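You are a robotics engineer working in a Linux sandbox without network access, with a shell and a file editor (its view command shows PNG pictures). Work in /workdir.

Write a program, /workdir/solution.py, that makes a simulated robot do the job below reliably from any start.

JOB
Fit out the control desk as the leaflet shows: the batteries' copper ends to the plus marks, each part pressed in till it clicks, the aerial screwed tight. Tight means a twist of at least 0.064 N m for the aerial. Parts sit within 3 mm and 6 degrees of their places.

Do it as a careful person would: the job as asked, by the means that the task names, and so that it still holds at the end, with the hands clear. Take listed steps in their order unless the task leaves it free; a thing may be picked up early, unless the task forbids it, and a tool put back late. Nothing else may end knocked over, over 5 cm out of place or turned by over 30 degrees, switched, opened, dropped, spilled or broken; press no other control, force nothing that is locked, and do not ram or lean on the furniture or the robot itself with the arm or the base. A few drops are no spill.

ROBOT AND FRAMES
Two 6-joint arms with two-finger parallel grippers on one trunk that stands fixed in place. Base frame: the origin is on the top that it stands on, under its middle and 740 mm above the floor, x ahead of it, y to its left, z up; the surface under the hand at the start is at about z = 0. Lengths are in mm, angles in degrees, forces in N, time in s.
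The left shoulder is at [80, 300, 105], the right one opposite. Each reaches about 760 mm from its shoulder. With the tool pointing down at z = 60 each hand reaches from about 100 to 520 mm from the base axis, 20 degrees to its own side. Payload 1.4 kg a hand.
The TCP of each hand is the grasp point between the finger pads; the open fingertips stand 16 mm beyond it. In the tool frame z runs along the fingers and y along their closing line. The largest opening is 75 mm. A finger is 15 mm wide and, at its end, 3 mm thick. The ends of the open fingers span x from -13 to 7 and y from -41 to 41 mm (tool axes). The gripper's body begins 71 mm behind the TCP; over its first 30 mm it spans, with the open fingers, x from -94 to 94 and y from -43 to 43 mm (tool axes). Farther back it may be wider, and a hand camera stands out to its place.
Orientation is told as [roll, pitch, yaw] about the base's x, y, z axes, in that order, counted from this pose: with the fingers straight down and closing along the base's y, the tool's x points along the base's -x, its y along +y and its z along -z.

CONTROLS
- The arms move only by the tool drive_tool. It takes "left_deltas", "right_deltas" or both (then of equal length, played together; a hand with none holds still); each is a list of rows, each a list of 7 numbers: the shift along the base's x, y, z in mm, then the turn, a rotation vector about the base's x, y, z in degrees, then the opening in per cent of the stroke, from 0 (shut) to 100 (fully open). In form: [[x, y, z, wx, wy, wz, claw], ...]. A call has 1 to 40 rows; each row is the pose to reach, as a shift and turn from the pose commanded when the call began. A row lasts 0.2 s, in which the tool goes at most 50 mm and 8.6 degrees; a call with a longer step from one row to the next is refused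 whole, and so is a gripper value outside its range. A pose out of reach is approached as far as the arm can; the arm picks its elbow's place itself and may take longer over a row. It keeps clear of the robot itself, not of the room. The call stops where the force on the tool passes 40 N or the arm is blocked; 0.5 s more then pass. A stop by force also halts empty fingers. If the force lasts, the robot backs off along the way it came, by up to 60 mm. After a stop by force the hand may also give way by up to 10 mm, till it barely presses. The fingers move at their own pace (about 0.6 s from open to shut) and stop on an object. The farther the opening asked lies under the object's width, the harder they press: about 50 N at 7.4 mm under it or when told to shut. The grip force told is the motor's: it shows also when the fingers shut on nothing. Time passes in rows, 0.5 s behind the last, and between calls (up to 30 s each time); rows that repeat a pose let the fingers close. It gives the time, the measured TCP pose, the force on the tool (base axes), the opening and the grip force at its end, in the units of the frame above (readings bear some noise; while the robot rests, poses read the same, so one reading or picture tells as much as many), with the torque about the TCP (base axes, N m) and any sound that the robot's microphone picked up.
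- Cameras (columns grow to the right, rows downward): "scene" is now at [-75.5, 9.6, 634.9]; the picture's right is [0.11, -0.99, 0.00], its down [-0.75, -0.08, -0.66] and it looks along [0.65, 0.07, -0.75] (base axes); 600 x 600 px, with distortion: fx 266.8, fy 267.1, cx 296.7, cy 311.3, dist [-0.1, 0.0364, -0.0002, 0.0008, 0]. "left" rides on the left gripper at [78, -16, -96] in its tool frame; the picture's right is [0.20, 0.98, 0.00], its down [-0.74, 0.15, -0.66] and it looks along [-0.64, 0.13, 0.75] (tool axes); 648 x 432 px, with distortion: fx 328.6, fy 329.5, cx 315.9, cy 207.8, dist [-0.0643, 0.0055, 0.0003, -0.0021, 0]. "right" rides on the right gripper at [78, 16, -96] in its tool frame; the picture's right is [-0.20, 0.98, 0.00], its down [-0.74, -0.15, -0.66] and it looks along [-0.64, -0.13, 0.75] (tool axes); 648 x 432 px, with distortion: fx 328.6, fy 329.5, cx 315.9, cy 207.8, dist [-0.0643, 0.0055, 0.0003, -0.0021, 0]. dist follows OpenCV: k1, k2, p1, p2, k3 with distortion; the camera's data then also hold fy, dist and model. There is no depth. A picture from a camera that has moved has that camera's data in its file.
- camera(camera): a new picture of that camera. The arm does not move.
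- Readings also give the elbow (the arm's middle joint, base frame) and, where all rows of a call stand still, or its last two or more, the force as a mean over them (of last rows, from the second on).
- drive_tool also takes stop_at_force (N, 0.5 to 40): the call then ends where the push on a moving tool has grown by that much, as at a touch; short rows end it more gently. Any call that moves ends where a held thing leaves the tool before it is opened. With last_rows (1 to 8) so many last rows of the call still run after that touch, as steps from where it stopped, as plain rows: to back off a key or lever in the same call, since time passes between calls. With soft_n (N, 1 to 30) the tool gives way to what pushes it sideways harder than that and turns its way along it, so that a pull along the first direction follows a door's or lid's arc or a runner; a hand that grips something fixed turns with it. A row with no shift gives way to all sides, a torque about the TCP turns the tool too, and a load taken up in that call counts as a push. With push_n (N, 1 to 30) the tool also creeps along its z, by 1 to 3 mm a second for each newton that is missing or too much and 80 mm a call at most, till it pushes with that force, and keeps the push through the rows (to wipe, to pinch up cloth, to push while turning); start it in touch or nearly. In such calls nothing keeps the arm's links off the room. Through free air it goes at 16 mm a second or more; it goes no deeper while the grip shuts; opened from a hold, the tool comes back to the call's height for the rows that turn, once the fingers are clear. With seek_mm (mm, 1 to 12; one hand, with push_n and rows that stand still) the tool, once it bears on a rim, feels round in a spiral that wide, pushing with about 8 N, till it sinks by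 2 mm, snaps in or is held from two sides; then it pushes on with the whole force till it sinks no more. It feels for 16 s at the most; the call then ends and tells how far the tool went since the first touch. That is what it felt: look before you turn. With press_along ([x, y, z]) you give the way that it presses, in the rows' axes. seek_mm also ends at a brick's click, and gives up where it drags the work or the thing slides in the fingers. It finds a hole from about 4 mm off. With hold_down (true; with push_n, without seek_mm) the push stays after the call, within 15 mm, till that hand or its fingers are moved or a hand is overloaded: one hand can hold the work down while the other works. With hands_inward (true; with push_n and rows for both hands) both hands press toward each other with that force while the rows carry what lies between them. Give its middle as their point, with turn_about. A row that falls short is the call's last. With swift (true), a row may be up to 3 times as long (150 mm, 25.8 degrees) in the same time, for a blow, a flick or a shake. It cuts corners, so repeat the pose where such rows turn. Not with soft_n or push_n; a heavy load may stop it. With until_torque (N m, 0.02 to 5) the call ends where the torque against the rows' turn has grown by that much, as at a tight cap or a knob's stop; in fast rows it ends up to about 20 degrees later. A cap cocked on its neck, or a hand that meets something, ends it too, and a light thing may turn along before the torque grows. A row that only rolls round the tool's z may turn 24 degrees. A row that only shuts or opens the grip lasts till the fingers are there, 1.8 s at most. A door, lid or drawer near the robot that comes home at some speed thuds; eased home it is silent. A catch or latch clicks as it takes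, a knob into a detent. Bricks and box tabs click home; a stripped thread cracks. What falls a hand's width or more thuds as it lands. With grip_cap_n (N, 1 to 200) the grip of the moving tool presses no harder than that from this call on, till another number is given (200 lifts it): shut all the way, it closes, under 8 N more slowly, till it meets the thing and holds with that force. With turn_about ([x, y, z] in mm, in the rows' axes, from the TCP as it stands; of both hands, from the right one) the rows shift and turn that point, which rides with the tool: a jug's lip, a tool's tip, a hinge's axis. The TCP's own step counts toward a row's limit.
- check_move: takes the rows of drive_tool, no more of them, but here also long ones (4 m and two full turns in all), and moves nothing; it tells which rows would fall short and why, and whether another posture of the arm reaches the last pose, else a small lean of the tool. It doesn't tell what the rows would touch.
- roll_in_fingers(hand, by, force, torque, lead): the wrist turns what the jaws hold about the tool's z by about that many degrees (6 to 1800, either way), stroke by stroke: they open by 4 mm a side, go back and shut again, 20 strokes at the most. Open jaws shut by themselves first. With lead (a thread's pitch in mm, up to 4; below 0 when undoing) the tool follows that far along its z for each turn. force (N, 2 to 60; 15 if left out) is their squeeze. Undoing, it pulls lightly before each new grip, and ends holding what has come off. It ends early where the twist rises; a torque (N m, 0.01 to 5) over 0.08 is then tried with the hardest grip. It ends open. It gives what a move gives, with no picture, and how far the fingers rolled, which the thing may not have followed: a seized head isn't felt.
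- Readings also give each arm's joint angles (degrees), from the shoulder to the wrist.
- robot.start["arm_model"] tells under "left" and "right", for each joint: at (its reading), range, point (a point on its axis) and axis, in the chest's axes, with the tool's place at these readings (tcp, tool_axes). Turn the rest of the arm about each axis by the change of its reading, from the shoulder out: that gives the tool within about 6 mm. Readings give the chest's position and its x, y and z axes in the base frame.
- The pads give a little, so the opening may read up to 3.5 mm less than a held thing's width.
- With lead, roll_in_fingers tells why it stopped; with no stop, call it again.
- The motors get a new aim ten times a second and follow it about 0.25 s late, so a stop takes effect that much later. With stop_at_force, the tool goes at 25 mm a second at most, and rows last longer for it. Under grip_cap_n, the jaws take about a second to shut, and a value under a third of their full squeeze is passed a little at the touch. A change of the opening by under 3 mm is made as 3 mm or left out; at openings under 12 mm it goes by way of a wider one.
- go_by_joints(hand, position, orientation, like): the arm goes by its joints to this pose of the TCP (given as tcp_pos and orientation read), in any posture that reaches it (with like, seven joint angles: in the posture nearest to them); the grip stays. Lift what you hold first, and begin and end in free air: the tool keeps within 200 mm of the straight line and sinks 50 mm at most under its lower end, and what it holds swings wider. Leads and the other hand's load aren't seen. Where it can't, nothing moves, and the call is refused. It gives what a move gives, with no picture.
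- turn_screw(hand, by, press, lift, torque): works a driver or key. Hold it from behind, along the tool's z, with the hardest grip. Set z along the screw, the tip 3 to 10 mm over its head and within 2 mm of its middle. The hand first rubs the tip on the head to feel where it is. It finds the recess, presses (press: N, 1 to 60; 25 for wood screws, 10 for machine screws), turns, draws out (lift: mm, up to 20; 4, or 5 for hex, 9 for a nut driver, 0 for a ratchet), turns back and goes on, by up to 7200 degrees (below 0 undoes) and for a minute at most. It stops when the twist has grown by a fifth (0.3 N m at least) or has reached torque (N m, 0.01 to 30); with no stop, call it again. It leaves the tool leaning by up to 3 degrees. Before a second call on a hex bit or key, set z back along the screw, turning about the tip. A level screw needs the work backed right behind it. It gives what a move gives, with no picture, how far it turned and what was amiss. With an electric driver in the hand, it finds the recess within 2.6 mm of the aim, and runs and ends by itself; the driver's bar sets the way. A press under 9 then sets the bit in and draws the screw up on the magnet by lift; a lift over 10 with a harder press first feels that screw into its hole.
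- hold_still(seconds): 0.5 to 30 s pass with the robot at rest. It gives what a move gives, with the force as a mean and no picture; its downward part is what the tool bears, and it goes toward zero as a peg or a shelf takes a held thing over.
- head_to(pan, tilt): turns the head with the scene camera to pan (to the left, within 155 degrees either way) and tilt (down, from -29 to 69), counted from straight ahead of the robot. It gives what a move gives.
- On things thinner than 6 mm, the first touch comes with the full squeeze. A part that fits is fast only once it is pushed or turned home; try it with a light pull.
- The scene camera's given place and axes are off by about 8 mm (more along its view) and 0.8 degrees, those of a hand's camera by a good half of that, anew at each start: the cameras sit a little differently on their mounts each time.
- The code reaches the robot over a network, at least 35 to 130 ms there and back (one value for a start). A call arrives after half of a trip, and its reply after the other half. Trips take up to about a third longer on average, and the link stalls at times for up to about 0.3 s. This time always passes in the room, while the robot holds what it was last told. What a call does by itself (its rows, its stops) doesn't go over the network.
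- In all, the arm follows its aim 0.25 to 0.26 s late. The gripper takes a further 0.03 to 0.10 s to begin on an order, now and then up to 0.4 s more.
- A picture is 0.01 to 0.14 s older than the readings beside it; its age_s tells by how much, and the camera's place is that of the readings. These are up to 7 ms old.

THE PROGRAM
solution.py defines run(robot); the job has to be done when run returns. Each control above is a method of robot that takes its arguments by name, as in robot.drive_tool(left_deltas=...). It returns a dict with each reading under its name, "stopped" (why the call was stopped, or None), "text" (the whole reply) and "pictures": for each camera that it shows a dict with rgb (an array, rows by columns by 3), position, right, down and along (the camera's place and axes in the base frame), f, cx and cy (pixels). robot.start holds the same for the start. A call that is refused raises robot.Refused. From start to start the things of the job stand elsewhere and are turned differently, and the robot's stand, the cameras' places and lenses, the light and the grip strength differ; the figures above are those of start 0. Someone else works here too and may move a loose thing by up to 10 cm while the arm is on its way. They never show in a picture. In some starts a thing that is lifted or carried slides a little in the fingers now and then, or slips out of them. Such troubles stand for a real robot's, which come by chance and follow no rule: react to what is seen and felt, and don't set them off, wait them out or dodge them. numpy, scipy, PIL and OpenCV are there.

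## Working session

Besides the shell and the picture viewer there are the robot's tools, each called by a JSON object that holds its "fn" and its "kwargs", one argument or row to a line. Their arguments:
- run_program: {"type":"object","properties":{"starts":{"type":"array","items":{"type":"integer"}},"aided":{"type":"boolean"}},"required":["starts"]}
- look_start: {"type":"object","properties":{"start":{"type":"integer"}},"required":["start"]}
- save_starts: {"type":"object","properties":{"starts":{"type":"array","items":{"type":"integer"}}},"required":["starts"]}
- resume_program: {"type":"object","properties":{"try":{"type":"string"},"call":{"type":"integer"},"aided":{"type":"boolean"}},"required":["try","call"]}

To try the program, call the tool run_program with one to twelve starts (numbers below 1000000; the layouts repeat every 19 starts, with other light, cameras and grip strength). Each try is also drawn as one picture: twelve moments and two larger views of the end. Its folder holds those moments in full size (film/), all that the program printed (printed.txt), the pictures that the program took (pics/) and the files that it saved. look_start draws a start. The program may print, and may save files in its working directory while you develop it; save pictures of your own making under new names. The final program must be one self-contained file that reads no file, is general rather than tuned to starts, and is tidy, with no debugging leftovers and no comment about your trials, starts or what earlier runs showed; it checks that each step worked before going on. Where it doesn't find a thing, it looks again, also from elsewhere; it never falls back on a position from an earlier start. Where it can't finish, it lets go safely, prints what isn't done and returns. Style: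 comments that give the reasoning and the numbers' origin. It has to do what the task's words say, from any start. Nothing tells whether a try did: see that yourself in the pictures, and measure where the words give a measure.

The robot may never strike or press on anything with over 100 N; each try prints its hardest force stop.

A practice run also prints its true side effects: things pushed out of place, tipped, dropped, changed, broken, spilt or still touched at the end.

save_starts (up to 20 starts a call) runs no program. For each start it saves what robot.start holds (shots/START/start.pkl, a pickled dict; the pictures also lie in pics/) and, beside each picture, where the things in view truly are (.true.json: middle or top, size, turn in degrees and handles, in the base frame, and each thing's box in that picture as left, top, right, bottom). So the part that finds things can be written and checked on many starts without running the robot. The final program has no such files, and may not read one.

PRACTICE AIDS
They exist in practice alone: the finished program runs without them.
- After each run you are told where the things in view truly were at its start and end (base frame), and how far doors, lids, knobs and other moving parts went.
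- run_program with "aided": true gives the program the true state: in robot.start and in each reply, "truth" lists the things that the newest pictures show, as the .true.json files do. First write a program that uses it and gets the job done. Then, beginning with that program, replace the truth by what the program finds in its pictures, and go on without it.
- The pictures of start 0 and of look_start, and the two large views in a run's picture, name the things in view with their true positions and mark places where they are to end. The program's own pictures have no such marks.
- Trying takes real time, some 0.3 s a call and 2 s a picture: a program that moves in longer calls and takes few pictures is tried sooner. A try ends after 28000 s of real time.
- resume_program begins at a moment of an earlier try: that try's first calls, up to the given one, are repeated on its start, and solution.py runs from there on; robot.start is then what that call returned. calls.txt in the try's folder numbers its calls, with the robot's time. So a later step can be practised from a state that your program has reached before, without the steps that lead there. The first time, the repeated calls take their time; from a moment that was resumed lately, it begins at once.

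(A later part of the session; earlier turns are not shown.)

{"fn": "run_program", "kwargs": {
  "starts": [108,110,111,112,113,114,115,116,117,118,119,120]
}}

```text
start 108: the program ran to its end; ended at 1091 s after 721 calls; force stops 0; side effects: none; picture: runs/025_start108/film.png
truly, at the start (base frame, mm): control desk middle [294.0, -78.0, 35.0], turned -89.0 degrees; battery middle [67.0, 163.0, 7.0], turned -165.0 degrees; battery middle [256.0, 169.0, 16.0], turned 90.0 degrees; battery middle [406.0, 156.0, 16.0], turned -106.0 degrees; battery middle [354.0, 109.0, 16.0], turned -14.0 degrees; battery cover middle [395.0, -282.0, 20.0], turned -87.0 degrees; radio module middle [296.0, -292.0, 22.0], turned 59.0 degrees; trim knob middle [221.0, -271.0, 19.0], turned 25.0 degrees; arming plug middle [212.0, -310.0, 28.0], turned -90.0 degrees; joystick module middle [449.0, -34.0, 25.0], turned 158.0 degrees; joystick module middle [414.0, -184.0, 25.0], turned -11.0 degrees; aerial middle [350.0, 218.0, 55.0], turned -90.0 degrees; duster middle [281.0, 464.0, 18.0], its own corners [[375.0, 516.0, 5.0], [372.0, 429.0, 10.0], [190.0, 457.0, 1.0], [243.0, 550.0, 1.0]], 25% lying open; radio board middle [320.0, -60.0, 12.0], turned -90.0 degrees; teal t-shirt middle [293.0, -561.0, 32.0], its own corners (two of the hem, then the upper outer ends) [[214.0, -565.0, 1.0], [286.0, -557.0, 1.0], [342.0, -659.0, 1.0], [238.0, -484.0, 1.0]], the middle of its top edge [377.0, -583.0, 5.0], 21% lying open; control desk leaflet middle [604.0, -53.0, 133.0], turned -89.0 degrees
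truly, at the end (base frame, mm): control desk middle [294.0, -77.0, 35.0], turned -89.0 degrees; battery cover middle [276.0, -78.0, 52.0], turned 91.0 degrees; radio module middle [339.0, -45.0, 50.0], turned -89.0 degrees; trim knob middle [339.0, -111.0, 59.0], turned -54.0 degrees; arming plug middle [339.0, -165.0, 52.0], turned -144.0 degrees; joystick module middle [275.0, 11.0, 62.0], turned 90.0 degrees; joystick module middle [277.0, -167.0, 61.0], turned -179.0 degrees; aerial middle [336.0, 13.0, 96.0], turned 133.0 degrees; duster middle [281.0, 464.0, 18.0], its own corners [[375.0, 516.0, 5.0], [372.0, 429.0, 10.0], [190.0, 457.0, 1.0], [243.0, 550.0, 1.0]], 25% lying open; teal t-shirt middle [293.0, -561.0, 32.0], its own corners (two of the hem, then the upper outer ends) [[214.0, -565.0, 1.0], [286.0, -557.0, 1.0], [342.0, -659.0, 1.0], [238.0, -484.0, 1.0]], the middle of its top edge [377.0, -583.0, 5.0], 21% lying open
radio module: the radio module isn't as it was last seen
radio module: the radio module isn't as it was last seen
radio module: the radio module isn't as it was last seen
radio module: the robot won't bring its arm that way
radio module: the radio module has slipped out of the fingers
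The desk is fitted out.
t 1090.5 cpu 173 pics 139

start 110: the program ran to its end; ended at 1003 s after 717 calls; force stops 0; side effects: none; picture: runs/025_start110/film.png
truly, at the start (base frame, mm): control desk middle [282.0, 32.0, 35.0], turned -64.0 degrees; battery middle [196.0, 320.0, 16.0], turned -60.0 degrees; battery middle [255.0, 245.0, 16.0], turned 90.0 degrees; battery middle [501.0, 149.0, 7.0], turned 92.0 degrees; battery middle [469.0, 241.0, 16.0], turned -91.0 degrees; battery cover middle [405.0, -263.0, 20.0], turned 40.0 degrees; radio module middle [292.0, -221.0, 26.0], turned -75.0 degrees; trim knob middle [223.0, -154.0, 19.0], turned 144.0 degrees; arming plug middle [239.0, -222.0, 18.0], turned 136.0 degrees; joystick module middle [393.0, 250.0, 25.0], turned -74.0 degrees; joystick module middle [455.0, -50.0, 25.0], turned 17.0 degrees; aerial middle [350.0, 318.0, 55.0], turned -90.0 degrees; teal t-shirt middle [293.0, -461.0, 32.0], its own corners (two of the hem, then the upper outer ends) [[214.0, -465.0, 1.0], [286.0, -457.0, 1.0], [342.0, -559.0, 1.0], [238.0, -384.0, 1.0]], the middle of its top edge [377.0, -483.0, 5.0], 21% lying open; control desk leaflet middle [605.0, 91.0, 133.0], turned -88.0 degrees; radio board middle [320.0, 40.0, 12.0], turned -90.0 degrees; duster middle [281.0, 564.0, 18.0], its own corners [[375.0, 616.0, 5.0], [372.0, 529.0, 10.0], [190.0, 557.0, 1.0], [243.0, 650.0, 1.0]], 25% lying open
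truly, at the end (base frame, mm): control desk middle [282.0, 32.0, 35.0], turned -64.0 degrees; battery cover middle [265.0, 24.0, 52.0], turned 116.0 degrees; radio module middle [309.0, 81.0, 50.0], turned -65.0 degrees; trim knob middle [336.0, 20.0, 59.0], turned 128.0 degrees; arming plug middle [359.0, -28.0, 52.0], turned -151.0 degrees; joystick module middle [227.0, 104.0, 62.0], turned 26.0 degrees; joystick module middle [304.0, -56.0, 61.0], turned -154.0 degrees; aerial middle [282.0, 132.0, 96.0], turned -15.0 degrees; teal t-shirt middle [293.0, -461.0, 32.0], its own corners (two of the hem, then the upper outer ends) [[214.0, -465.0, 1.0], [286.0, -457.0, 1.0], [342.0, -559.0, 1.0], [238.0, -384.0, 1.0]], the middle of its top edge [377.0, -483.0, 5.0], 21% lying open; duster middle [281.0, 564.0, 18.0], its own corners [[375.0, 616.0, 5.0], [372.0, 529.0, 10.0], [190.0, 557.0, 1.0], [243.0, 650.0, 1.0]], 25% lying open
battery: the battery isn't as it was last seen
battery: the fingers don't get to their place
joystick module: the robot won't bring its arm that way
The desk is fitted out.
t 1003.4 cpu 150 pics 130

start 111: the program ran to its end; ended at 1153 s after 748 calls; force stops 0; side effects: none; picture: runs/025_start111/film.png
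truly, at the start (base frame, mm): control desk middle [289.0, 115.0, 35.0], turned 28.0 degrees; battery middle [127.0, 471.0, 7.0], turned 134.0 degrees; battery middle [246.0, 375.0, 16.0], turned -132.0 degrees; battery middle [456.0, 337.0, 16.0], turned 127.0 degrees; battery middle [468.0, 190.0, 16.0], turned -77.0 degrees; battery cover middle [417.0, -158.0, 20.0], turned 2.0 degrees; radio module middle [286.0, -87.0, 22.0], turned 106.0 degrees; trim knob middle [212.0, -30.0, 19.0], turned -90.0 degrees; arming plug middle [212.0, -110.0, 28.0], turned -90.0 degrees; joystick module middle [333.0, 289.0, 25.0], turned 175.0 degrees; joystick module middle [353.0, -62.0, 25.0], turned 148.0 degrees; aerial middle [350.0, 418.0, 55.0], turned -90.0 degrees; teal t-shirt middle [293.0, -361.0, 32.0], its own corners (two of the hem, then the upper outer ends) [[214.0, -365.0, 1.0], [286.0, -357.0, 1.0], [342.0, -459.0, 1.0], [238.0, -284.0, 1.0]], the middle of its top edge [377.0, -383.0, 5.0], 21% lying open; radio board middle [320.0, 140.0, 12.0], turned -90.0 degrees; control desk leaflet middle [608.0, 89.0, 133.0], turned -90.0 degrees; duster middle [281.0, 664.0, 18.0], its own corners [[375.0, 716.0, 5.0], [372.0, 629.0, 10.0], [190.0, 657.0, 1.0], [243.0, 750.0, 1.0]], 25% lying open
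truly, at the end (base frame, mm): control desk middle [288.0, 115.0, 35.0], turned 28.0 degrees; battery cover middle [296.0, 99.0, 52.0], turned 28.0 degrees; radio module middle [238.0, 141.0, 50.0], turned 28.0 degrees; trim knob middle [297.0, 170.0, 59.0], turned -67.0 degrees; arming plug middle [345.0, 195.0, 52.0], turned -10.0 degrees; joystick module middle [218.0, 58.0, 61.0], turned -62.0 degrees; joystick module middle [375.0, 141.0, 62.0], turned 28.0 degrees; aerial middle [188.0, 112.0, 96.0], turned 116.0 degrees; teal t-shirt middle [293.0, -361.0, 32.0], its own corners (two of the hem, then the upper outer ends) [[214.0, -365.0, 1.0], [286.0, -357.0, 1.0], [342.0, -459.0, 1.0], [238.0, -284.0, 1.0]], the middle of its top edge [377.0, -383.0, 5.0], 21% lying open
battery: the robot won't bring its arm that way
radio module: there is no room to take the radio module that way
radio module: there is no room to take the radio module that way
radio module: the radio module isn't as it was last seen
radio module: the radio module isn't as it was last seen
radio module: the radio module isn't as it was last seen
radio module: the robot won't bring its arm that way
radio module: the robot won't bring its arm that way
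The desk is fitted out.
t 1152.6 cpu 179 pics 152

start 112: the program ran to its end; ended at 1178 s after 753 calls; force stops 0; side effects: none; picture: runs/025_start112/film.png
truly, at the start (base frame, mm): control desk middle [271.0, 16.0, 35.0], turned -12.0 degrees; battery middle [206.0, 319.0, 16.0], turned -26.0 degrees; battery middle [248.0, 245.0, 16.0], turned 91.0 degrees; battery middle [294.0, 246.0, 16.0], turned -89.0 degrees; battery middle [287.0, 187.0, 16.0], turned 167.0 degrees; battery cover middle [404.0, -272.0, 19.0], turned -2.0 degrees; radio module middle [276.0, -223.0, 22.0], turned 127.0 degrees; trim knob middle [212.0, -131.0, 19.0], turned -89.0 degrees; arming plug middle [214.0, -211.0, 28.0], turned -89.0 degrees; joystick module middle [384.0, 169.0, 25.0], turned 76.0 degrees; joystick module middle [273.0, -117.0, 25.0], turned 137.0 degrees; aerial middle [341.0, 319.0, 55.0], turned -89.0 degrees; teal t-shirt middle [293.0, -461.0, 32.0], its own corners (two of the hem, then the upper outer ends) [[214.0, -465.0, 1.0], [286.0, -457.0, 1.0], [342.0, -559.0, 1.0], [238.0, -384.0, 1.0]], the middle of its top edge [377.0, -483.0, 5.0], 21% lying open; radio board middle [317.0, 41.0, 12.0], turned -89.0 degrees; duster middle [281.0, 564.0, 18.0], its own corners [[375.0, 616.0, 5.0], [372.0, 529.0, 10.0], [190.0, 557.0, 1.0], [243.0, 650.0, 1.0]], 25% lying open; control desk leaflet middle [601.0, 7.0, 133.0], turned -94.0 degrees
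truly, at the end (base frame, mm): control desk middle [272.0, 16.0, 35.0], turned -12.0 degrees; battery cover middle [268.0, -1.0, 52.0], turned -12.0 degrees; radio module middle [250.0, 68.0, 50.0], turned -12.0 degrees; trim knob middle [314.0, 52.0, 59.0], turned -54.0 degrees; arming plug middle [367.0, 41.0, 52.0], turned -121.0 degrees; joystick module middle [181.0, 17.0, 61.0], turned 168.0 degrees; joystick module middle [355.0, -20.0, 62.0], turned 79.0 degrees; aerial middle [192.0, 78.0, 96.0], turned 108.0 degrees; teal t-shirt middle [293.0, -461.0, 32.0], its own corners (two of the hem, then the upper outer ends) [[214.0, -465.0, 1.0], [286.0, -457.0, 1.0], [342.0, -559.0, 1.0], [238.0, -384.0, 1.0]], the middle of its top edge [377.0, -483.0, 5.0], 21% lying open; duster middle [281.0, 564.0, 18.0], its own corners [[375.0, 616.0, 5.0], [372.0, 529.0, 10.0], [190.0, 557.0, 1.0], [243.0, 650.0, 1.0]], 25% lying open
radio module: the radio module isn't as it was last seen
radio module: the radio module isn't as it was last seen
radio module: the radio module isn't as it was last seen
radio module: the radio module isn't as it was last seen
radio module: the radio module isn't as it was last seen
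radio module: the radio module isn't as it was last seen
radio module: the radio module isn't as it was last seen
radio module: the radio module isn't as it was last seen
The desk is fitted out.
t 1177.9 cpu 178 pics 162

start 113: the program ran to its end; ended at 968 s after 678 calls; force stops 0; side effects: none; picture: runs/025_start113/film.png
truly, at the start (base frame, mm): control desk middle [325.0, -58.0, 35.0], turned -90.0 degrees; battery middle [107.0, 151.0, 7.0], turned -59.0 degrees; battery middle [251.0, 147.0, 16.0], turned 90.0 degrees; battery middle [367.0, 92.0, 16.0], turned 170.0 degrees; battery middle [369.0, 153.0, 16.0], turned -117.0 degrees; battery cover middle [389.0, -281.0, 20.0], turned -87.0 degrees; radio module middle [296.0, -305.0, 22.0], turned 110.0 degrees; trim knob middle [230.0, -276.0, 19.0], turned -13.0 degrees; arming plug middle [217.0, -338.0, 18.0], turned -83.0 degrees; joystick module middle [440.0, 93.0, 25.0], turned 54.0 degrees; joystick module middle [279.0, -243.0, 37.0], turned -102.0 degrees; aerial middle [346.0, 220.0, 55.0], turned -90.0 degrees; duster middle [281.0, 464.0, 18.0], its own corners [[375.0, 516.0, 5.0], [372.0, 429.0, 10.0], [190.0, 457.0, 1.0], [243.0, 550.0, 1.0]], 25% lying open; radio board middle [315.0, -58.0, 12.0], turned -90.0 degrees; teal t-shirt middle [293.0, -561.0, 32.0], its own corners (two of the hem, then the upper outer ends) [[214.0, -565.0, 1.0], [286.0, -557.0, 1.0], [342.0, -659.0, 1.0], [238.0, -484.0, 1.0]], the middle of its top edge [377.0, -583.0, 5.0], 21% lying open; control desk leaflet middle [605.0, -52.0, 133.0], turned -93.0 degrees
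truly, at the end (base frame, mm): control desk middle [324.0, -58.0, 35.0], turned -90.0 degrees; battery cover middle [306.0, -58.0, 52.0], turned 90.0 degrees; radio module middle [371.0, -26.0, 50.0], turned -90.0 degrees; trim knob middle [368.0, -93.0, 59.0], turned -64.0 degrees; arming plug middle [368.0, -147.0, 52.0], turned -130.0 degrees; joystick module middle [306.0, -147.0, 61.0], turned 0.0 degrees; joystick module middle [307.0, 30.0, 62.0], turned 0.0 degrees; aerial middle [369.0, 31.0, 96.0], turned 13.0 degrees; duster middle [281.0, 464.0, 18.0], its own corners [[375.0, 516.0, 5.0], [372.0, 429.0, 10.0], [190.0, 457.0, 1.0], [243.0, 550.0, 1.0]], 25% lying open; teal t-shirt middle [293.0, -561.0, 32.0], its own corners (two of the hem, then the upper outer ends) [[214.0, -565.0, 1.0], [286.0, -557.0, 1.0], [342.0, -659.0, 1.0], [238.0, -484.0, 1.0]], the middle of its top edge [377.0, -583.0, 5.0], 21% lying open
radio module: the fingers don't get to their place
The desk is fitted out.
t 967.6 cpu 142 pics 124

start 114: the program ran to its end; ended at 914 s after 667 calls; force stops 0; side effects: none; picture: runs/025_start114/film.png
truly, at the start (base frame, mm): control desk middle [324.0, 73.0, 35.0], turned -104.0 degrees; battery middle [202.0, 290.0, 16.0], turned -54.0 degrees; battery middle [256.0, 244.0, 16.0], turned 89.0 degrees; battery middle [302.0, 244.0, 16.0], turned -91.0 degrees; battery middle [453.0, 67.0, 16.0], turned -37.0 degrees; battery cover middle [401.0, -240.0, 20.0], turned 95.0 degrees; radio module middle [314.0, -232.0, 22.0], turned 74.0 degrees; trim knob middle [234.0, -121.0, 19.0], turned 106.0 degrees; arming plug middle [246.0, -191.0, 18.0], turned 28.0 degrees; joystick module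 middle [439.0, 241.0, 25.0], turned -14.0 degrees; joystick module middle [313.0, -109.0, 25.0], turned 133.0 degrees; aerial middle [352.0, 316.0, 55.0], turned -91.0 degrees; teal t-shirt middle [293.0, -461.0, 32.0], its own corners (two of the hem, then the upper outer ends) [[214.0, -465.0, 1.0], [286.0, -457.0, 1.0], [342.0, -559.0, 1.0], [238.0, -384.0, 1.0]], the middle of its top edge [377.0, -483.0, 5.0], 21% lying open; radio board middle [318.0, 38.0, 12.0], turned -91.0 degrees; duster middle [281.0, 564.0, 18.0], its own corners [[375.0, 616.0, 5.0], [372.0, 529.0, 10.0], [190.0, 557.0, 1.0], [243.0, 650.0, 1.0]], 25% lying open; control desk leaflet middle [602.0, 43.0, 133.0], turned -88.0 degrees
truly, at the end (base frame, mm): control desk middle [324.0, 74.0, 35.0], turned -104.0 degrees; battery cover middle [306.0, 78.0, 52.0], turned 76.0 degrees; radio module middle [376.0, 94.0, 50.0], turned -104.0 degrees; trim knob middle [358.0, 30.0, 59.0], turned 68.0 degrees; arming plug middle [345.0, -22.0, 52.0], turned -121.0 degrees; joystick module middle [285.0, -8.0, 61.0], turned -13.0 degrees; joystick module middle [328.0, 164.0, 61.0], turned -104.0 degrees; aerial middle [388.0, 150.0, 96.0], turned 135.0 degrees; teal t-shirt middle [293.0, -461.0, 32.0], its own corners (two of the hem, then the upper outer ends) [[214.0, -465.0, 1.0], [286.0, -457.0, 1.0], [342.0, -559.0, 1.0], [238.0, -384.0, 1.0]], the middle of its top edge [377.0, -483.0, 5.0], 21% lying open; duster middle [281.0, 564.0, 18.0], its own corners [[375.0, 616.0, 5.0], [372.0, 529.0, 10.0], [190.0, 557.0, 1.0], [243.0, 650.0, 1.0]], 25% lying open
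battery cover: the fingers missed the battery cover
The desk is fitted out.
t 914.1 cpu 133 pics 123

start 115: the program ran to its end; ended at 857 s after 637 calls; force stops 0; side effects: none; picture: runs/025_start115/film.png
truly, at the start (base frame, mm): control desk middle [262.0, 67.0, 35.0], turned 87.0 degrees; battery middle [172.0, 333.0, 16.0], turned -93.0 degrees; battery middle [205.0, 245.0, 16.0], turned 90.0 degrees; battery middle [387.0, 251.0, 16.0], turned 15.0 degrees; battery middle [406.0, 134.0, 16.0], turned -66.0 degrees; battery cover middle [417.0, -248.0, 20.0], turned 169.0 degrees; radio module middle [242.0, -221.0, 26.0], turned -75.0 degrees; trim knob middle [162.0, -164.0, 19.0], turned 93.0 degrees; arming plug middle [162.0, -210.0, 28.0], turned -90.0 degrees; joystick module middle [384.0, 18.0, 25.0], turned 129.0 degrees; joystick module middle [235.0, -145.0, 37.0], turned -102.0 degrees; aerial middle [300.0, 318.0, 55.0], turned -90.0 degrees; teal t-shirt middle [243.0, -461.0, 32.0], its own corners (two of the hem, then the upper outer ends) [[164.0, -465.0, 1.0], [236.0, -457.0, 1.0], [292.0, -559.0, 1.0], [188.0, -384.0, 1.0]], the middle of its top edge [327.0, -483.0, 5.0], 21% lying open; control desk leaflet middle [554.0, 44.0, 133.0], turned -91.0 degrees; radio board middle [270.0, 40.0, 12.0], turned -90.0 degrees; duster middle [231.0, 564.0, 18.0], its own corners [[325.0, 616.0, 5.0], [322.0, 529.0, 10.0], [140.0, 557.0, 1.0], [193.0, 650.0, 1.0]], 25% lying open
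truly, at the end (base frame, mm): control desk middle [262.0, 67.0, 35.0], turned 87.0 degrees; battery cover middle [280.0, 66.0, 52.0], turned -92.0 degrees; radio module middle [214.0, 37.0, 50.0], turned 88.0 degrees; trim knob middle [219.0, 103.0, 59.0], turned 156.0 degrees; arming plug middle [222.0, 157.0, 52.0], turned -13.0 degrees; joystick module middle [284.0, 155.0, 61.0], turned 88.0 degrees; joystick module middle [276.0, -23.0, 61.0], turned -93.0 degrees; aerial middle [214.0, -21.0, 96.0], turned -41.0 degrees; teal t-shirt middle [243.0, -461.0, 32.0], its own corners (two of the hem, then the upper outer ends) [[164.0, -465.0, 1.0], [236.0, -457.0, 1.0], [292.0, -559.0, 1.0], [188.0, -384.0, 1.0]], the middle of its top edge [327.0, -483.0, 5.0], 21% lying open; duster middle [231.0, 564.0, 18.0], its own corners [[325.0, 616.0, 5.0], [322.0, 529.0, 10.0], [140.0, 557.0, 1.0], [193.0, 650.0, 1.0]], 25% lying open
The desk is fitted out.
t 857.0 cpu 131 pics 116

start 116: the program ran to its end; ended at 891 s after 628 calls; force stops 0; side effects: none; picture: runs/025_start116/film.png
truly, at the start (base frame, mm): control desk middle [306.0, 102.0, 35.0], turned -19.0 degrees; battery middle [255.0, 295.0, 16.0], turned 90.0 degrees; battery middle [301.0, 295.0, 16.0], turned -90.0 degrees; battery middle [365.0, 270.0, 16.0], turned 45.0 degrees; battery cover middle [397.0, -219.0, 20.0], turned 179.0 degrees; radio module middle [292.0, -171.0, 26.0], turned -75.0 degrees; trim knob middle [222.0, -95.0, 19.0], turned -147.0 degrees; arming plug middle [244.0, -143.0, 18.0], turned 94.0 degrees; joystick module middle [450.0, 298.0, 25.0], turned -30.0 degrees; joystick module middle [314.0, -87.0, 25.0], turned 150.0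 degrees; aerial middle [350.0, 368.0, 55.0], turned -90.0 degrees; teal t-shirt middle [293.0, -411.0, 32.0], its own corners (two of the hem, then the upper outer ends) [[214.0, -415.0, 1.0], [286.0, -407.0, 1.0], [342.0, -509.0, 1.0], [238.0, -334.0, 1.0]], the middle of its top edge [377.0, -433.0, 5.0], 21% lying open; radio board middle [320.0, 90.0, 12.0], turned -90.0 degrees; control desk leaflet middle [592.0, 63.0, 133.0], turned -91.0 degrees; duster middle [281.0, 614.0, 18.0], its own corners [[375.0, 666.0, 5.0], [372.0, 579.0, 10.0], [190.0, 607.0, 1.0], [243.0, 700.0, 1.0]], 25% lying open
truly, at the end (base frame, mm): control desk middle [306.0, 102.0, 35.0], turned -19.0 degrees; battery cover middle [300.0, 85.0, 52.0], turned 161.0 degrees; radio module middle [290.0, 156.0, 50.0], turned -19.0 degrees; trim knob middle [352.0, 133.0, 59.0], turned 57.0 degrees; arming plug middle [403.0, 116.0, 52.0], turned -115.0 degrees; joystick module middle [384.0, 57.0, 62.0], turned -19.0 degrees; joystick module middle [215.0, 114.0, 62.0], turned 71.0 degrees; aerial middle [234.0, 173.0, 96.0], turned -137.0 degrees; teal t-shirt middle [293.0, -411.0, 32.0], its own corners (two of the hem, then the upper outer ends) [[214.0, -415.0, 1.0], [286.0, -407.0, 1.0], [342.0, -509.0, 1.0], [238.0, -334.0, 1.0]], the middle of its top edge [377.0, -433.0, 5.0], 21% lying open; duster middle [281.0, 614.0, 18.0], its own corners [[375.0, 666.0, 5.0], [372.0, 579.0, 10.0], [190.0, 607.0, 1.0], [243.0, 700.0, 1.0]], 25% lying open
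battery: the robot won't bring its arm that way
The desk is fitted out.
t 891.1 cpu 135 pics 124

start 117: the program ran to its end; ended at 1015 s after 741 calls; force stops 0; side effects: none; picture: runs/025_start117/film.png
truly, at the start (base frame, mm): control desk middle [259.0, -52.0, 35.0], turned 17.0 degrees; battery middle [123.0, 172.0, 16.0], turned 41.0 degrees; battery middle [190.0, 145.0, 16.0], turned 34.0 degrees; battery middle [309.0, 145.0, 16.0], turned 179.0 degrees; battery middle [385.0, 110.0, 16.0], turned -43.0 degrees; battery cover middle [345.0, -232.0, 20.0], turned -87.0 degrees; radio module middle [263.0, -272.0, 22.0], turned -4.0 degrees; trim knob middle [165.0, -194.0, 19.0], turned 101.0 degrees; arming plug middle [162.0, -260.0, 28.0], turned -90.0 degrees; joystick module middle [387.0, 183.0, 25.0], turned 99.0 degrees; joystick module middle [226.0, -196.0, 25.0], turned 33.0 degrees; aerial middle [300.0, 268.0, 55.0], turned -90.0 degrees; control desk leaflet middle [536.0, 50.0, 133.0], turned -89.0 degrees; teal t-shirt middle [243.0, -511.0, 32.0], its own corners (two of the hem, then the upper outer ends) [[164.0, -515.0, 1.0], [236.0, -507.0, 1.0], [292.0, -609.0, 1.0], [188.0, -434.0, 1.0]], the middle of its top edge [327.0, -533.0, 5.0], 21% lying open; duster middle [231.0, 514.0, 18.0], its own corners [[325.0, 566.0, 5.0], [322.0, 479.0, 10.0], [140.0, 507.0, 1.0], [193.0, 600.0, 1.0]], 25% lying open; radio board middle [270.0, -10.0, 12.0], turned -90.0 degrees
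truly, at the end (base frame, mm): control desk middle [259.0, -52.0, 35.0], turned 17.0 degrees; battery cover middle [264.0, -69.0, 52.0], turned -163.0 degrees; radio module middle [215.0, -17.0, 50.0], turned 17.0 degrees; trim knob middle [279.0, 0.0, 59.0], turned 62.0 degrees; arming plug middle [331.0, 15.0, 52.0], turned 85.0 degrees; joystick module middle [178.0, -94.0, 61.0], turned -74.0 degrees; joystick module middle [349.0, -44.0, 61.0], turned 107.0 degrees; aerial middle [160.0, -35.0, 96.0], turned -48.0 degrees; teal t-shirt middle [243.0, -511.0, 32.0], its own corners (two of the hem, then the upper outer ends) [[164.0, -515.0, 1.0], [236.0, -507.0, 1.0], [292.0, -609.0, 1.0], [188.0, -434.0, 1.0]], the middle of its top edge [327.0, -533.0, 5.0], 21% lying open; duster middle [231.0, 514.0, 18.0], its own corners [[325.0, 566.0, 5.0], [322.0, 479.0, 10.0], [140.0, 507.0, 1.0], [193.0, 600.0, 1.0]], 25% lying open
radio module: the radio module doesn't go into its socket
joystick module: there is no room to take the joystick module that way
The desk is fitted out.
t 1014.5 cpu 162 pics 136

start 118: the program ran to its end; ended at 898 s after 683 calls; force stops 0; side effects: none; picture: runs/025_start118/film.png
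truly, at the start (base frame, mm): control desk middle [318.0, -34.0, 35.0], turned -100.0 degrees; battery middle [104.0, 148.0, 7.0], turned -78.0 degrees; battery middle [272.0, 308.0, 7.0], turned 154.0 degrees; battery middle [277.0, 149.0, 16.0], turned -76.0 degrees; battery middle [347.0, 145.0, 16.0], turned -90.0 degrees; battery cover middle [394.0, -378.0, 19.0], turned 82.0 degrees; radio module middle [257.0, -271.0, 22.0], turned -73.0 degrees; trim knob middle [308.0, -311.0, 19.0], turned -164.0 degrees; arming plug middle [212.0, -310.0, 28.0], turned -90.0 degrees; joystick module middle [415.0, 135.0, 37.0], turned -82.0 degrees; joystick module middle [308.0, -229.0, 25.0], turned 104.0 degrees; aerial middle [350.0, 218.0, 55.0], turned -90.0 degrees; duster middle [281.0, 464.0, 18.0], its own corners [[375.0, 516.0, 5.0], [372.0, 429.0, 10.0], [190.0, 457.0, 1.0], [243.0, 550.0, 1.0]], 25% lying open; radio board middle [320.0, -60.0, 12.0], turned -90.0 degrees; teal t-shirt middle [293.0, -561.0, 32.0], its own corners (two of the hem, then the upper outer ends) [[214.0, -565.0, 1.0], [286.0, -557.0, 1.0], [342.0, -659.0, 1.0], [238.0, -484.0, 1.0]], the middle of its top edge [377.0, -583.0, 5.0], 21% lying open; control desk leaflet middle [597.0, -45.0, 133.0], turned -92.0 degrees
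truly, at the end (base frame, mm): control desk middle [318.0, -34.0, 35.0], turned -100.0 degrees; battery cover middle [300.0, -31.0, 52.0], turned -100.0 degrees; radio module middle [369.0, -10.0, 50.0], turned -100.0 degrees; trim knob middle [355.0, -75.0, 59.0], turned -25.0 degrees; arming plug middle [346.0, -128.0, 52.0], turned 52.0 degrees; joystick module middle [316.0, 57.0, 61.0], turned -100.0 degrees; joystick module middle [284.0, -118.0, 61.0], turned -10.0 degrees; aerial middle [377.0, 47.0, 96.0], turned 157.0 degrees; duster middle [281.0, 464.0, 18.0], its own corners [[375.0, 516.0, 5.0], [372.0, 429.0, 10.0], [190.0, 457.0, 1.0], [243.0, 550.0, 1.0]], 25% lying open; teal t-shirt middle [293.0, -561.0, 32.0], its own corners (two of the hem, then the upper outer ends) [[214.0, -565.0, 1.0], [286.0, -557.0, 1.0], [342.0, -659.0, 1.0], [238.0, -484.0, 1.0]], the middle of its top edge [377.0, -583.0, 5.0], 21% lying open
battery: the arm fell short of a pose
The desk is fitted out.
t 897.9 cpu 142 pics 125

start 119: the program ran to its end; ended at 994 s after 752 calls; force stops 0; side effects: none; picture: runs/025_start119/film.png
truly, at the start (base frame, mm): control desk middle [208.0, -41.0, 35.0], turned -33.0 degrees; battery middle [128.0, 152.0, 16.0], turned 28.0 degrees; battery middle [191.0, 239.0, 16.0], turned 116.0 degrees; battery middle [378.0, 77.0, 16.0], turned -101.0 degrees; battery middle [309.0, 148.0, 16.0], turned 43.0 degrees; battery cover middle [345.0, -282.0, 20.0], turned -87.0 degrees; radio module middle [242.0, -321.0, 26.0], turned -75.0 degrees; trim knob middle [162.0, -230.0, 19.0], turned -90.0 degrees; joystick module middle [399.0, -26.0, 25.0], turned -110.0 degrees; joystick module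 middle [396.0, -107.0, 25.0], turned 124.0 degrees; aerial middle [300.0, 218.0, 55.0], turned -90.0 degrees; duster middle [231.0, 464.0, 18.0], its own corners [[325.0, 516.0, 5.0], [322.0, 429.0, 10.0], [140.0, 457.0, 1.0], [193.0, 550.0, 1.0]], 25% lying open; radio board middle [270.0, -60.0, 12.0], turned -90.0 degrees; teal t-shirt middle [243.0, -561.0, 32.0], its own corners (two of the hem, then the upper outer ends) [[164.0, -565.0, 1.0], [236.0, -557.0, 1.0], [292.0, -659.0, 1.0], [188.0, -484.0, 1.0]], the middle of its top edge [327.0, -583.0, 5.0], 21% lying open; control desk leaflet middle [552.0, 5.0, 133.0], turned -91.0 degrees
truly, at the end (base frame, mm): control desk middle [208.0, -41.0, 35.0], turned -33.0 degrees; battery cover middle [198.0, -56.0, 52.0], turned -33.0 degrees; radio module middle [206.0, 15.0, 50.0], turned -33.0 degrees; trim knob middle [260.0, -23.0, 59.0], turned 76.0 degrees; arming plug middle [306.0, -53.0, 52.0], turned -110.0 degrees; joystick module middle [272.0, -105.0, 62.0], turned -123.0 degrees; joystick module middle [123.0, -6.0, 62.0], turned 57.0 degrees; aerial middle [157.0, 45.0, 96.0], turned -154.0 degrees; duster middle [231.0, 464.0, 18.0], its own corners [[325.0, 516.0, 5.0], [322.0, 429.0, 10.0], [140.0, 457.0, 1.0], [193.0, 550.0, 1.0]], 25% lying open; teal t-shirt middle [243.0, -561.0, 32.0], its own corners (two of the hem, then the upper outer ends) [[164.0, -565.0, 1.0], [236.0, -557.0, 1.0], [292.0, -659.0, 1.0], [188.0, -484.0, 1.0]], the middle of its top edge [327.0, -583.0, 5.0], 21% lying open
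battery: the robot won't bring its arm that way
battery: the robot won't bring its arm that way
battery: the robot won't bring its arm that way
battery: the robot won't bring its arm that way
arming plug: the robot won't bring its arm that way
arming plug: the robot won't bring its arm that way
arming plug: the arming plug doesn't click
The desk is fitted out.
t 993.5 cpu 165 pics 135

start 120: the program ran to its end; ended at 1017 s after 687 calls; force stops 0; side effects: none; picture: runs/025_start120/film.png
truly, at the start (base frame, mm): control desk middle [330.0, -10.0, 35.0], turned -90.0 degrees; battery middle [145.0, 159.0, 7.0], turned 59.0 degrees; battery middle [255.0, 195.0, 16.0], turned 90.0 degrees; battery middle [459.0, 60.0, 16.0], turned 58.0 degrees; battery middle [462.0, 189.0, 16.0], turned 99.0 degrees; battery cover middle [395.0, -232.0, 20.0], turned -87.0 degrees; radio module middle [292.0, -271.0, 26.0], turned -75.0 degrees; trim knob middle [212.0, -180.0, 19.0], turned -90.0 degrees; arming plug middle [220.0, -289.0, 18.0], turned -127.0 degrees; joystick module middle [367.0, 197.0, 25.0], turned 7.0 degrees; joystick module middle [285.0, -195.0, 37.0], turned -102.0 degrees; aerial middle [350.0, 268.0, 55.0], turned -90.0 degrees; teal t-shirt middle [293.0, -511.0, 32.0], its own corners (two of the hem, then the upper outer ends) [[214.0, -515.0, 1.0], [286.0, -507.0, 1.0], [342.0, -609.0, 1.0], [238.0, -434.0, 1.0]], the middle of its top edge [377.0, -533.0, 5.0], 21% lying open; duster middle [281.0, 514.0, 18.0], its own corners [[375.0, 566.0, 5.0], [372.0, 479.0, 10.0], [190.0, 507.0, 1.0], [243.0, 600.0, 1.0]], 25% lying open; control desk leaflet middle [605.0, -68.0, 133.0], turned -89.0 degrees; radio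 board middle [320.0, -10.0, 12.0], turned -90.0 degrees
truly, at the end (base frame, mm): control desk middle [330.0, -10.0, 35.0], turned -90.0 degrees; battery cover middle [312.0, -10.0, 52.0], turned -90.0 degrees; radio module middle [375.0, 22.0, 50.0], turned -90.0 degrees; trim knob middle [374.0, -44.0, 59.0], turned -104.0 degrees; arming plug middle [374.0, -98.0, 52.0], turned -116.0 degrees; joystick module middle [312.0, -99.0, 61.0], turned -180.0 degrees; joystick module middle [311.0, 78.0, 62.0], turned -90.0 degrees; aerial middle [373.0, 80.0, 96.0], turned 130.0 degrees; teal t-shirt middle [293.0, -511.0, 32.0], its own corners (two of the hem, then the upper outer ends) [[214.0, -515.0, 1.0], [286.0, -507.0, 1.0], [342.0, -609.0, 1.0], [238.0, -434.0, 1.0]], the middle of its top edge [377.0, -533.0, 5.0], 21% lying open; duster middle [281.0, 514.0, 18.0], its own corners [[375.0, 566.0, 5.0], [372.0, 479.0, 10.0], [190.0, 507.0, 1.0], [243.0, 600.0, 1.0]], 25% lying open
battery: the battery isn't as it was last seen
battery: the robot won't bring its arm that way
battery: no battery is found that can be taken
arming plug: the arming plug doesn't click
The desk is fitted out.
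t 1017.4 cpu 161 pics 142
```

```bash
cd /workdir/dev; for s in 112 108 111; do echo == $s; grep -n "radio" ../runs/025_start$s/dev.txt | cut -c1-170 | head -60; done
```

```text
== 112
31:    found radio module [ 278.7 -224.1   22.4] up [-0.  1.  0.] 0.55 []
36:    found radio module [ 279.3 -229.6   23.3] up [-0.  1. -0.] 0.95 ['radio module']
295:PLAN radio module [ 279.3 -229.6   22.2] right 27 104.89 True
298:   hover radio module [ 274.6 -227.2   22.1] moved [5.2 0.5] cost 0.29 score 0.95 rise -1.44
323:    found radio module [ 124.4 -127.6   14.7] up [0. 1. 0.] 0.83 ['radio module']
324:PLAN radio module [ 124.4 -127.6   13. ] left 8 39.05 False
329:    doubt radio module [ 124.4 -127.6   13. ] 0.3 0.52
330:SETBACK the radio module isn't as it was last seen
334:    found radio module [ 125.3 -128.2   14.9] up [ 0.  1. -0.] 0.74 ['radio module']
335:PLAN radio module [ 125.3 -128.2   13.6] left 5 41.78 False
339:    doubt radio module [ 125.3 -128.2   13.6] 0.24 0.55
340:SETBACK the radio module isn't as it was last seen
347:    found radio module [ 128.2 -127.8   16.3] up [-0.  1. -0.] 0.69 ['radio module']
356:PLAN radio module [ 128.2 -127.8   13. ] left 8 87.19 False
361:    doubt radio module [ 128.2 -127.8   13. ] 0.37 0.55
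362:SETBACK the radio module isn't as it was last seen
366:    found radio module [ 126.4 -125.8   15.9] up [-0.  1. -0.] 0.85 ['radio module']
367:PLAN radio module [ 126.4 -125.8   13. ] left 5 88.27 False
371:    doubt radio module [ 126.4 -125.8   13. ] 0.15 0.57
372:SETBACK the radio module isn't as it was last seen
376:    found radio module [ 126.4 -126.1   15.5] up [-0.  1. -0.] 0.88 ['radio module']
388:PLAN radio module [ 126.4 -126.1   12.9] left 8 136.45 False
393:    doubt radio module [ 126.4 -126.1   12.9] 0.33 0.56
395:SETBACK the radio module isn't as it was last seen
399:    found radio module [ 126.2 -126.7   16.3] up [-0.  1. -0.] 0.72 ['radio module']
410:PLAN radio module [ 126.2 -126.7   12.9] left 5 136.91 False
415:    doubt radio module [ 126.2 -126.7   12.9] 0.17 0.58
416:SETBACK the radio module isn't as it was last seen
420:    found radio module [ 128.3 -125.9   16.2] up [-0.  1. -0.] 0.74 ['radio module']
431:PLAN radio module [ 123.8 -124.3   12.9] left 8 185.21 False
436:    doubt radio module [ 123.8 -124.3   12.9] 0.37 0.64
437:SETBACK the radio module isn't as it was last seen
441:    found radio module [ 126.9 -127.2   16.3] up [-0.  1. -0.] 0.74 ['radio module']
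450:PLAN radio module [ 126.9 -127.2   13. ] left 5 186.13 False
454:    doubt radio module [ 126.9 -127.2   13. ] 0.26 0.57
455:SETBACK the radio module isn't as it was last seen
459:    found radio module [ 126.5 -126.3   16.3] up [-0.  1. -0.] 0.62 ['radio module']
470:PLAN radio module [ 126.5 -126.3   13. ] right 27 148.34 True
475:    found radio module [ 124.7 -126.8   14.2] up [ 0.  1. -0.] 0.84 ['radio module']
476:   hover radio module [ 124.7 -126.8   13.1] moved [1.8 1.1] cost 4.15 score 0.84 rise 1.19
504:    found radio module [ 393.3 -185.7   19. ] up [-0.  1.  0.] 0.79 ['radio module']
516:PLAN radio module [ 393.3 -185.7   22.1] right 16 85.51 True
520:    found radio module [ 391.7 -183.5   17.3] up [-0.  1.  0.] 0.79 ['radio module']
521:   hover radio module [ 391.7 -183.5   22.8] moved [3. 2.] cost 6.03 score 0.79 rise -5.52
545:    found radio module [274.8 174.3  30.4] up [0. 0. 1.] 0.57 ['radio module']
548:    found radio module [273.1 175.5  27.3] up [ 0. -0.  1.] 0.91 ['radio module']
549:PLAN radio module [273.1 175.5  26.3] left 9 1.84 False
553:   hover radio module [275.2 173.   26.3] moved [3.2 0.3] cost 0.68 score 0.91 rise -1.46
== 108
34:    found radio module [ 306.3 -291.1   22.8] up [-0.  1. -0.] 0.69 []
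303:PLAN radio module [ 305.7 -288.3   22.1] right 27 171.92 True
306:   hover radio module [ 304.9 -287.8   22.2] moved [1.  0.6] cost 0.48 score 0.69 rise 0.79
332:    found radio module [ 124.4 -107.4   14.6] up [ 0.  1. -0.] 0.79 ['radio module']
333:PLAN radio module [ 124.4 -107.4   13.1] left 5 112.32 True
338:    doubt radio module [ 124.4 -107.4   13.1] 0.18 0.24
339:SETBACK the radio module isn't as it was last seen
345:    found radio module [ 123.8 -109.2   15.2] up [-0.  1.  0.] 0.79 ['radio module']
346:PLAN radio module [ 123.8 -109.2   12.9] left 5 160.89 True
350:    doubt radio module [ 123.8 -109.2   12.9] 0.1 0.25
351:SETBACK the radio module isn't as it was last seen
355:    found radio module [ 123.7 -109.7   16.7] up [-0.  1. -0.] 0.79 ['radio module']
356:PLAN radio module [ 123.7 -109.7   13.1] left 18 192.74 True
360:    doubt radio module [ 123.7 -109.7   13.1] 0.14 0.3
361:SETBACK the radio module isn't as it was last seen
368:    found radio module [ 124.  -109.9   16.6] up [-0.  1. -0.] 0.92 ['radio module']
369:PLAN radio module [ 124.  -109.9   13.1] right 27 160.78 True
375:   hover radio module [ 124.2 -105.8   13.1] moved [4.1 1. ] cost 0.32 score 0.92 rise 0.94
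403:    found radio module [ 341.2 -305.3   23.6] up [-0.  1. -0.] 0.82 ['radio module']
404:PLAN radio module [ 341.2 -305.3   22.1] right 27 225.34 True
407:   hover radio module [ 341.9 -305.4   22.2] moved [0.7 0.2] cost 0.15 score 0.82 rise 1.05
417:SETBACK the radio module has slipped out of the fingers
421:    found radio module [ 341.3 -304.2   11.8] up [ 0.2 -1.  -0.1] 0.47 []
425:    found radio module [ 342.9 -309.7   23.7] up [-0.  1.  0.] 0.8 ['radio module']
426:PLAN radio module [ 342.9 -309.7   22.5] right 29 201.06 True
429:   hover radio module [ 342.7 -306.7   22.3] moved [3.  0.6] cost 3.75 score 0.8 rise 0.2
454:    found radio module [409.   32.3  25.4] up [-0.  1.  0.] 0.73 ['radio module']
464:    found radio module [401.7  35.1  17.2] up [0. 1. 0.] 0.94 ['radio module']
465:PLAN radio module [401.7  35.1  22.1] left 16 117.34 True
468:   hover radio module [402.5  31.6  22. ] moved [3.5 0.5] cost 20.11 score 0.94 rise -2.85
491:    found radio module [421.5 -76.1  26.8] up [ 0.1 -1.   0. ] 0.42 ['radio module']
494:    found radio module [420.  -81.8  26.6] up [0. 0. 1.] 0.83 ['radio module']
495:PLAN radio module [420.  -81.8  26.2] right 1 12.7 False
499:   hover radio module [420.6 -81.3  26.1] moved [1.1 0.8] cost 4.93 score 0.83 rise 1.59
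== 111
14:    found radio module [301.9 -86.2  21.3] up [-0.  1.  0.] 0.7 []
305:PLAN radio module [290.2 -89.8  22.1] right 27 161.97 True
308:   hover radio module [292.3 -89.9  22.1] moved [2.2 0.3] cost 0.35 score 0.7 rise -1.59
335:    found radio module [ 128.5 -130.5   13.6] up [ 0.  1. -0.] 0.82 ['radio module']
336:PLAN radio module [ 128.5 -130.5   13. ] left 5 101.12 True
340:    doubt radio module [ 128.5 -130.5   13. ] 0.25 0.85
341:    found radio module [ 133.9 -145.     5.4] up [ 0.2 -1.  -0. ] 0.61 ['radio module']
342:   hover radio module [ 133.9 -145.    11.4] moved [ 35.  170.5] cost inf score 0.61 rise -6.0
343:SETBACK there is no room to take the radio module that way
345:PLAN radio module [ 133.9 -145.    11.4] right 26 164.06 True
350:    doubt radio module [ 133.9 -145.    11.4] 0.07 0.39
351:    found radio module [ 126.8 -129.2   10.8] up [ 0.  1. -0.] 0.81 ['radio module']
352:   hover radio module [ 126.8 -129.2   13.4] moved [ 31.8 169.5] cost inf score 0.81 rise -2.57
353:SETBACK there is no room to take the radio module that way
355:PLAN radio module [ 126.8 -129.2   13.4] left 5 160.26 True
360:    doubt radio module [ 126.8 -129.2   13.4] 0.23 0.74
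361:SETBACK the radio module isn't as it was last seen
365:    found radio module [ 129.4 -130.7   18.7] up [ 0.  1. -0.] 0.5 ['radio module']
370:    found radio module [ 126.7 -130.1   13.1] up [ 0.  1. -0.] 0.7 ['radio module']
371:PLAN radio module [ 126.7 -130.1   13.3] left 18 159.83 True
375:    doubt radio module [ 126.7 -130.1   13.3] 0.21 0.44
376:SETBACK the radio module isn't as it was last seen
383:    found radio module [ 126.1 -131.3   12.2] up [ 0.  1. -0.] 0.72 ['radio module']
385:PLAN radio module [ 126.1 -131.3   13.2] left 5 199.54 True
390:    doubt radio module [ 126.1 -131.3   13.2] 0.21 0.79
391:SETBACK the radio module isn't as it was last seen
398:    found radio module [ 121.6 -129.9   11.3] up [ 0.  1. -0.] 0.7 ['radio module']
407:PLAN radio module [ 121.6 -129.9   13.6] right 27 176.75 True
413:    doubt radio module [ 121.6 -129.9   13.6] 0.39 0.82
414:    found radio module [ 128.5 -129.1   13.3] up [ 0.  1. -0.] 0.82 ['radio module']
415:   hover radio module [ 128.5 -129.1   13. ] moved [6.8 1.5] cost 1.75 score 0.82 rise 0.25
441:    found radio module [ 124.8 -131.7   14. ] up [ 0.  1. -0.] 0.59 ['radio module']
444:    found radio module [ 127.9 -132.4   14.3] up [-0.  1.  0.] 0.69 ['radio module']
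455:PLAN radio module [ 127.9 -132.4   13.1] left 16 100.32 True
472:PLAN radio module [ 127.9 -132.4   13.1] left 27 169.72 True
487:PLAN radio module [ 127.9 -132.4   13.1] left 20 166.93 True
491:    found radio module [ 120.  -131.4   19. ] up [0. 1. 0.] 0.97 ['radio module']
492:   hover radio module [ 120.  -131.4   13.2] moved [7.9 1.4] cost 10.78 score 0.97 rise 5.87
517:    found radio module [264.3 244.5  22.2] up [-0.  1. -0.] 0.96 ['radio module']
518:PLAN radio module [264.3 244.5  21.9] left 16 93.76 True
523:   hover radio module [264.3 243.5  22.2] moved [1.2 1.2] cost 6.16 score 0.96 rise -1.02
549:    found radio module [294.2 -27.6  28.9] up [-0.   0.1  1. ] 0.71 ['radio module']
557:    found radio module [291.9 -25.   21.5] up [-0.  0.  1.] 0.91 ['radio module']
558:PLAN radio module [291.9 -25.   26.3] left 10 11.57 False
562:   hover radio module [294.7 -26.5  26.2] moved [3.2 1.1] cost 4.49 score 0.91 rise 2.01
```

```bash
cd /workdir/dev; cat t65.py; sed -n 324,342p ../runs/025_start112/dev.txt | cut -c1-170;  sed -n 333,352p ../runs/025_start108/dev.txt | cut -c1-170
```

```text
# t65.py RUN:n,n : zoomed pictures of the held part, raw and with overlay
from data import *
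ims=[]
for spec in sys.argv[1:]:
    run,ns=spec.split(':');ns=list(map(int,ns.split(',')));done=set()
    for t,k in records(run,['hover','load','seated']):
        v=k['view']
        if v.n in ns and v.n not in done:
            done.add(v.n)
            kind=K[k['kind']];cover_hand(v,k['tool'],k['width']);_,px,_,_=v.edges_of(kind.held,k['pose'])
            c=v.project(apply(k['pose'],[kind.middle]))[0].astype(int)
            im=v.picture['rgb'][...,::-1].copy()
            im=cv2.copyMakeBorder(im,80,80,80,80,0)[c[1]:c[1]+160,c[0]:c[0]+160]
            im=cv2.resize(im,None,fx=2,fy=2,interpolation=cv2.INTER_CUBIC)
            for p in px: cv2.circle(im,tuple(int(round(a*4)) for a in (p-c+80+.25)*2),3,(0,255,0),-1,cv2.LINE_AA,2)
            im=im[::-1,::-1].copy();cv2.putText(im,f'{run} {v.n} {t}',(3,14),0,0.45,(0,255,255),1);ims.append(im)
sheet(ims,4)
PLAN radio module [ 124.4 -127.6   13. ] left 8 39.05 False
  #207 drive r 16r [ 165.8 -277.4  340.1   32.8  -62.2 -101.6   68.8] t 288.3 [ 286.9 -404.4  410. ] [ -0.7 -60.2 -24.3] [-0.9  0.9 -2. ] 52.2
  #208 check l 23r [-163.3 -518.  -354.2   14.1   25.  -112.8   29.5] t None !! every row is in reach
  #209 drive l 21r [-162.8 -492.2 -352.3   14.1   25.  -112.8   68.3] t 293.7 [122.1 -86.8  59.9] [ -1.4 -35.8 -88.4] [-0.7  5.9 -1.5] 50.8
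  #210 pic 43 left
    doubt radio module [ 124.4 -127.6   13. ] 0.3 0.52
SETBACK the radio module isn't as it was last seen
  #211 drive l 6r [ 1.3  1.4 36.8  0.  -0.1  0.3 68.3] t 296.4 [123.1 -85.6  91.8] [ -1.8 -35.3 -88. ] [-0.3  0.5 -3.3] 50.8
  #212 drive l 15r [  3.7  26.6  65.7  43.7 -45.8 -81.4 100. ] t 300.9 [125.3 -61.2 158.7] [   1.    21.5 -178.5] [-0.8 -4.   1. ] 74.9
  #213 pic 44 left
    found radio module [ 125.3 -128.2   14.9] up [ 0.  1. -0.] 0.74 ['radio module']
PLAN radio module [ 125.3 -128.2   13.6] left 5 41.78 False
  #214 check l 18r [  -4.2  -52.9 -104.6  -50.2   55.2   77.6  100. ] t None !! every row is in reach
  #215 drive l 16r [  -2.4  -20.9 -108.   -50.3   55.2   77.6   68.3] t 306.0 [124.5 -81.7  51.6] [ -3.6 -45.9 -88.2] [ 0.2 -2.7  0.8] 50.8
  #216 pic 45 left
    doubt radio module [ 125.3 -128.2   13.6] 0.24 0.55
SETBACK the radio module isn't as it was last seen
  #217 drive l 5r [ 1.1 -0.6 34.1  0.3 -0.  -0.2 68.3] t 308.2 [124.8 -80.6  83.4] [ -3.6 -45.5 -88.2] [ 1.2 -1.9 -1.6] 50.8
  #218 drive l 19r [146.8 230.7  74.7  23.8  52.8 126.5 100. ] t 313.7 [270.5 147.7 161.4] [-1.   0.1 45.8] [-0.9 -1.3  0.7] 74.9
PLAN radio module [ 124.4 -107.4   13.1] left 5 112.32 True
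  #219 drive r 17r [ 157.5 -283.   341.2   37.4  -66.2  -97.7   68.9] t 334.8 [ 284.6 -405.4  410.6] [ -0.7 -60.  -24.9] [ 1.   0.4 -2.4] 52.1
  #220 check l 22r [-174.5 -505.4 -344.3    6.8   11.6 -115.2   29.6] t None !! every row is in reach
  #221 drive l 20r [-172.8 -473.6 -348.2    6.9   11.6 -115.2   68.3] t 339.9 [110.7 -68.8  65. ] [ -0.5 -48.8 -89.6] [ 1.3 -1.1  1.8] 50.8
  #222 pic 46 left
    doubt radio module [ 124.4 -107.4   13.1] 0.18 0.24
SETBACK the radio module isn't as it was last seen
  #223 drive l 6r [-0.1  1.4 37.8 -0.1 -0.1  0.6 68.3] t 341.9 [110.2 -67.6  98. ] [ -0.8 -48.4 -89.6] [ 1.2 -1.  -0.5] 50.8
  #224 drive l 8r [ 83.1 136.8  63.2  42.7  17.4  41.8 100. ] t 344.9 [192.  69. 163.] [ -0.5  -3.8 -46.2] [-1.   2.4 -3.1] 74.7
  #225 pic 47 left
  #226 drive l 18r [  -8.7 -139.1    5.5   28.7  -18.3 -131.2  100. ] t 350.1 [184.8 -68.4 169.4] [   4.4   22.6 -178.7] [ 0.2  5.1 -2.7] 74.7
  #227 pic 48 left
    found radio module [ 123.8 -109.2   15.2] up [-0.  1.  0.] 0.79 ['radio module']
PLAN radio module [ 123.8 -109.2   12.9] left 5 160.89 True
  #228 check l 17r [ -76.5  -32.7 -102.7  -51.3   58.3   73.8  100. ] t None !! every row is in reach
  #229 drive l 15r [ -74.9   -0.9 -106.5  -51.4   58.2   73.8   68.3] t 357.4 [110.  -71.6  62.1] [  0.9 -48.2 -92.1] [-0.1 -2.3  2. ] 50.8
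  #230 pic 49 left
    doubt radio module [ 123.8 -109.2   12.9] 0.1 0.25
SETBACK the radio module isn't as it was last seen
  #231 drive l 5r [-0.2  0.4 34.9  0.3 -0.1 -0.1 68.3] t 359.3 [110.8 -70.   94.2] [  0.8 -47.8 -92. ] [-0.8 -0.2 -3.1] 50.8
```

```bash
cd /workdir/dev; python3 t65.py 025_start112:43,45,49 025_start108:46,49,51 025_start111:46,47,48,49,50,51,52,53; grep -n "pic .* left\|pic .* right" ../runs/025_start111/dev.txt | awk -F: '$1>330 && $1<420' | tr '\n' ' '
```

```text
334:  #217 pic 45 right 339:  #220 pic 46 left 349:  #225 pic 47 right 359:  #230 pic 48 left 364:  #233 pic 49 left 369:  #237 pic 50 right 374:  #240 pic 51 left 379:  #243 pic 52 left 382:  #246 pic 53 right 389:  #250 pic 54 left 394:  #253 pic 55 left 397:  #256 pic 56 right 401:  #259 pic 57 right 404:  #262 pic 58 left 406:  #264 pic 59 left 412:  #269 pic 60 right 
```

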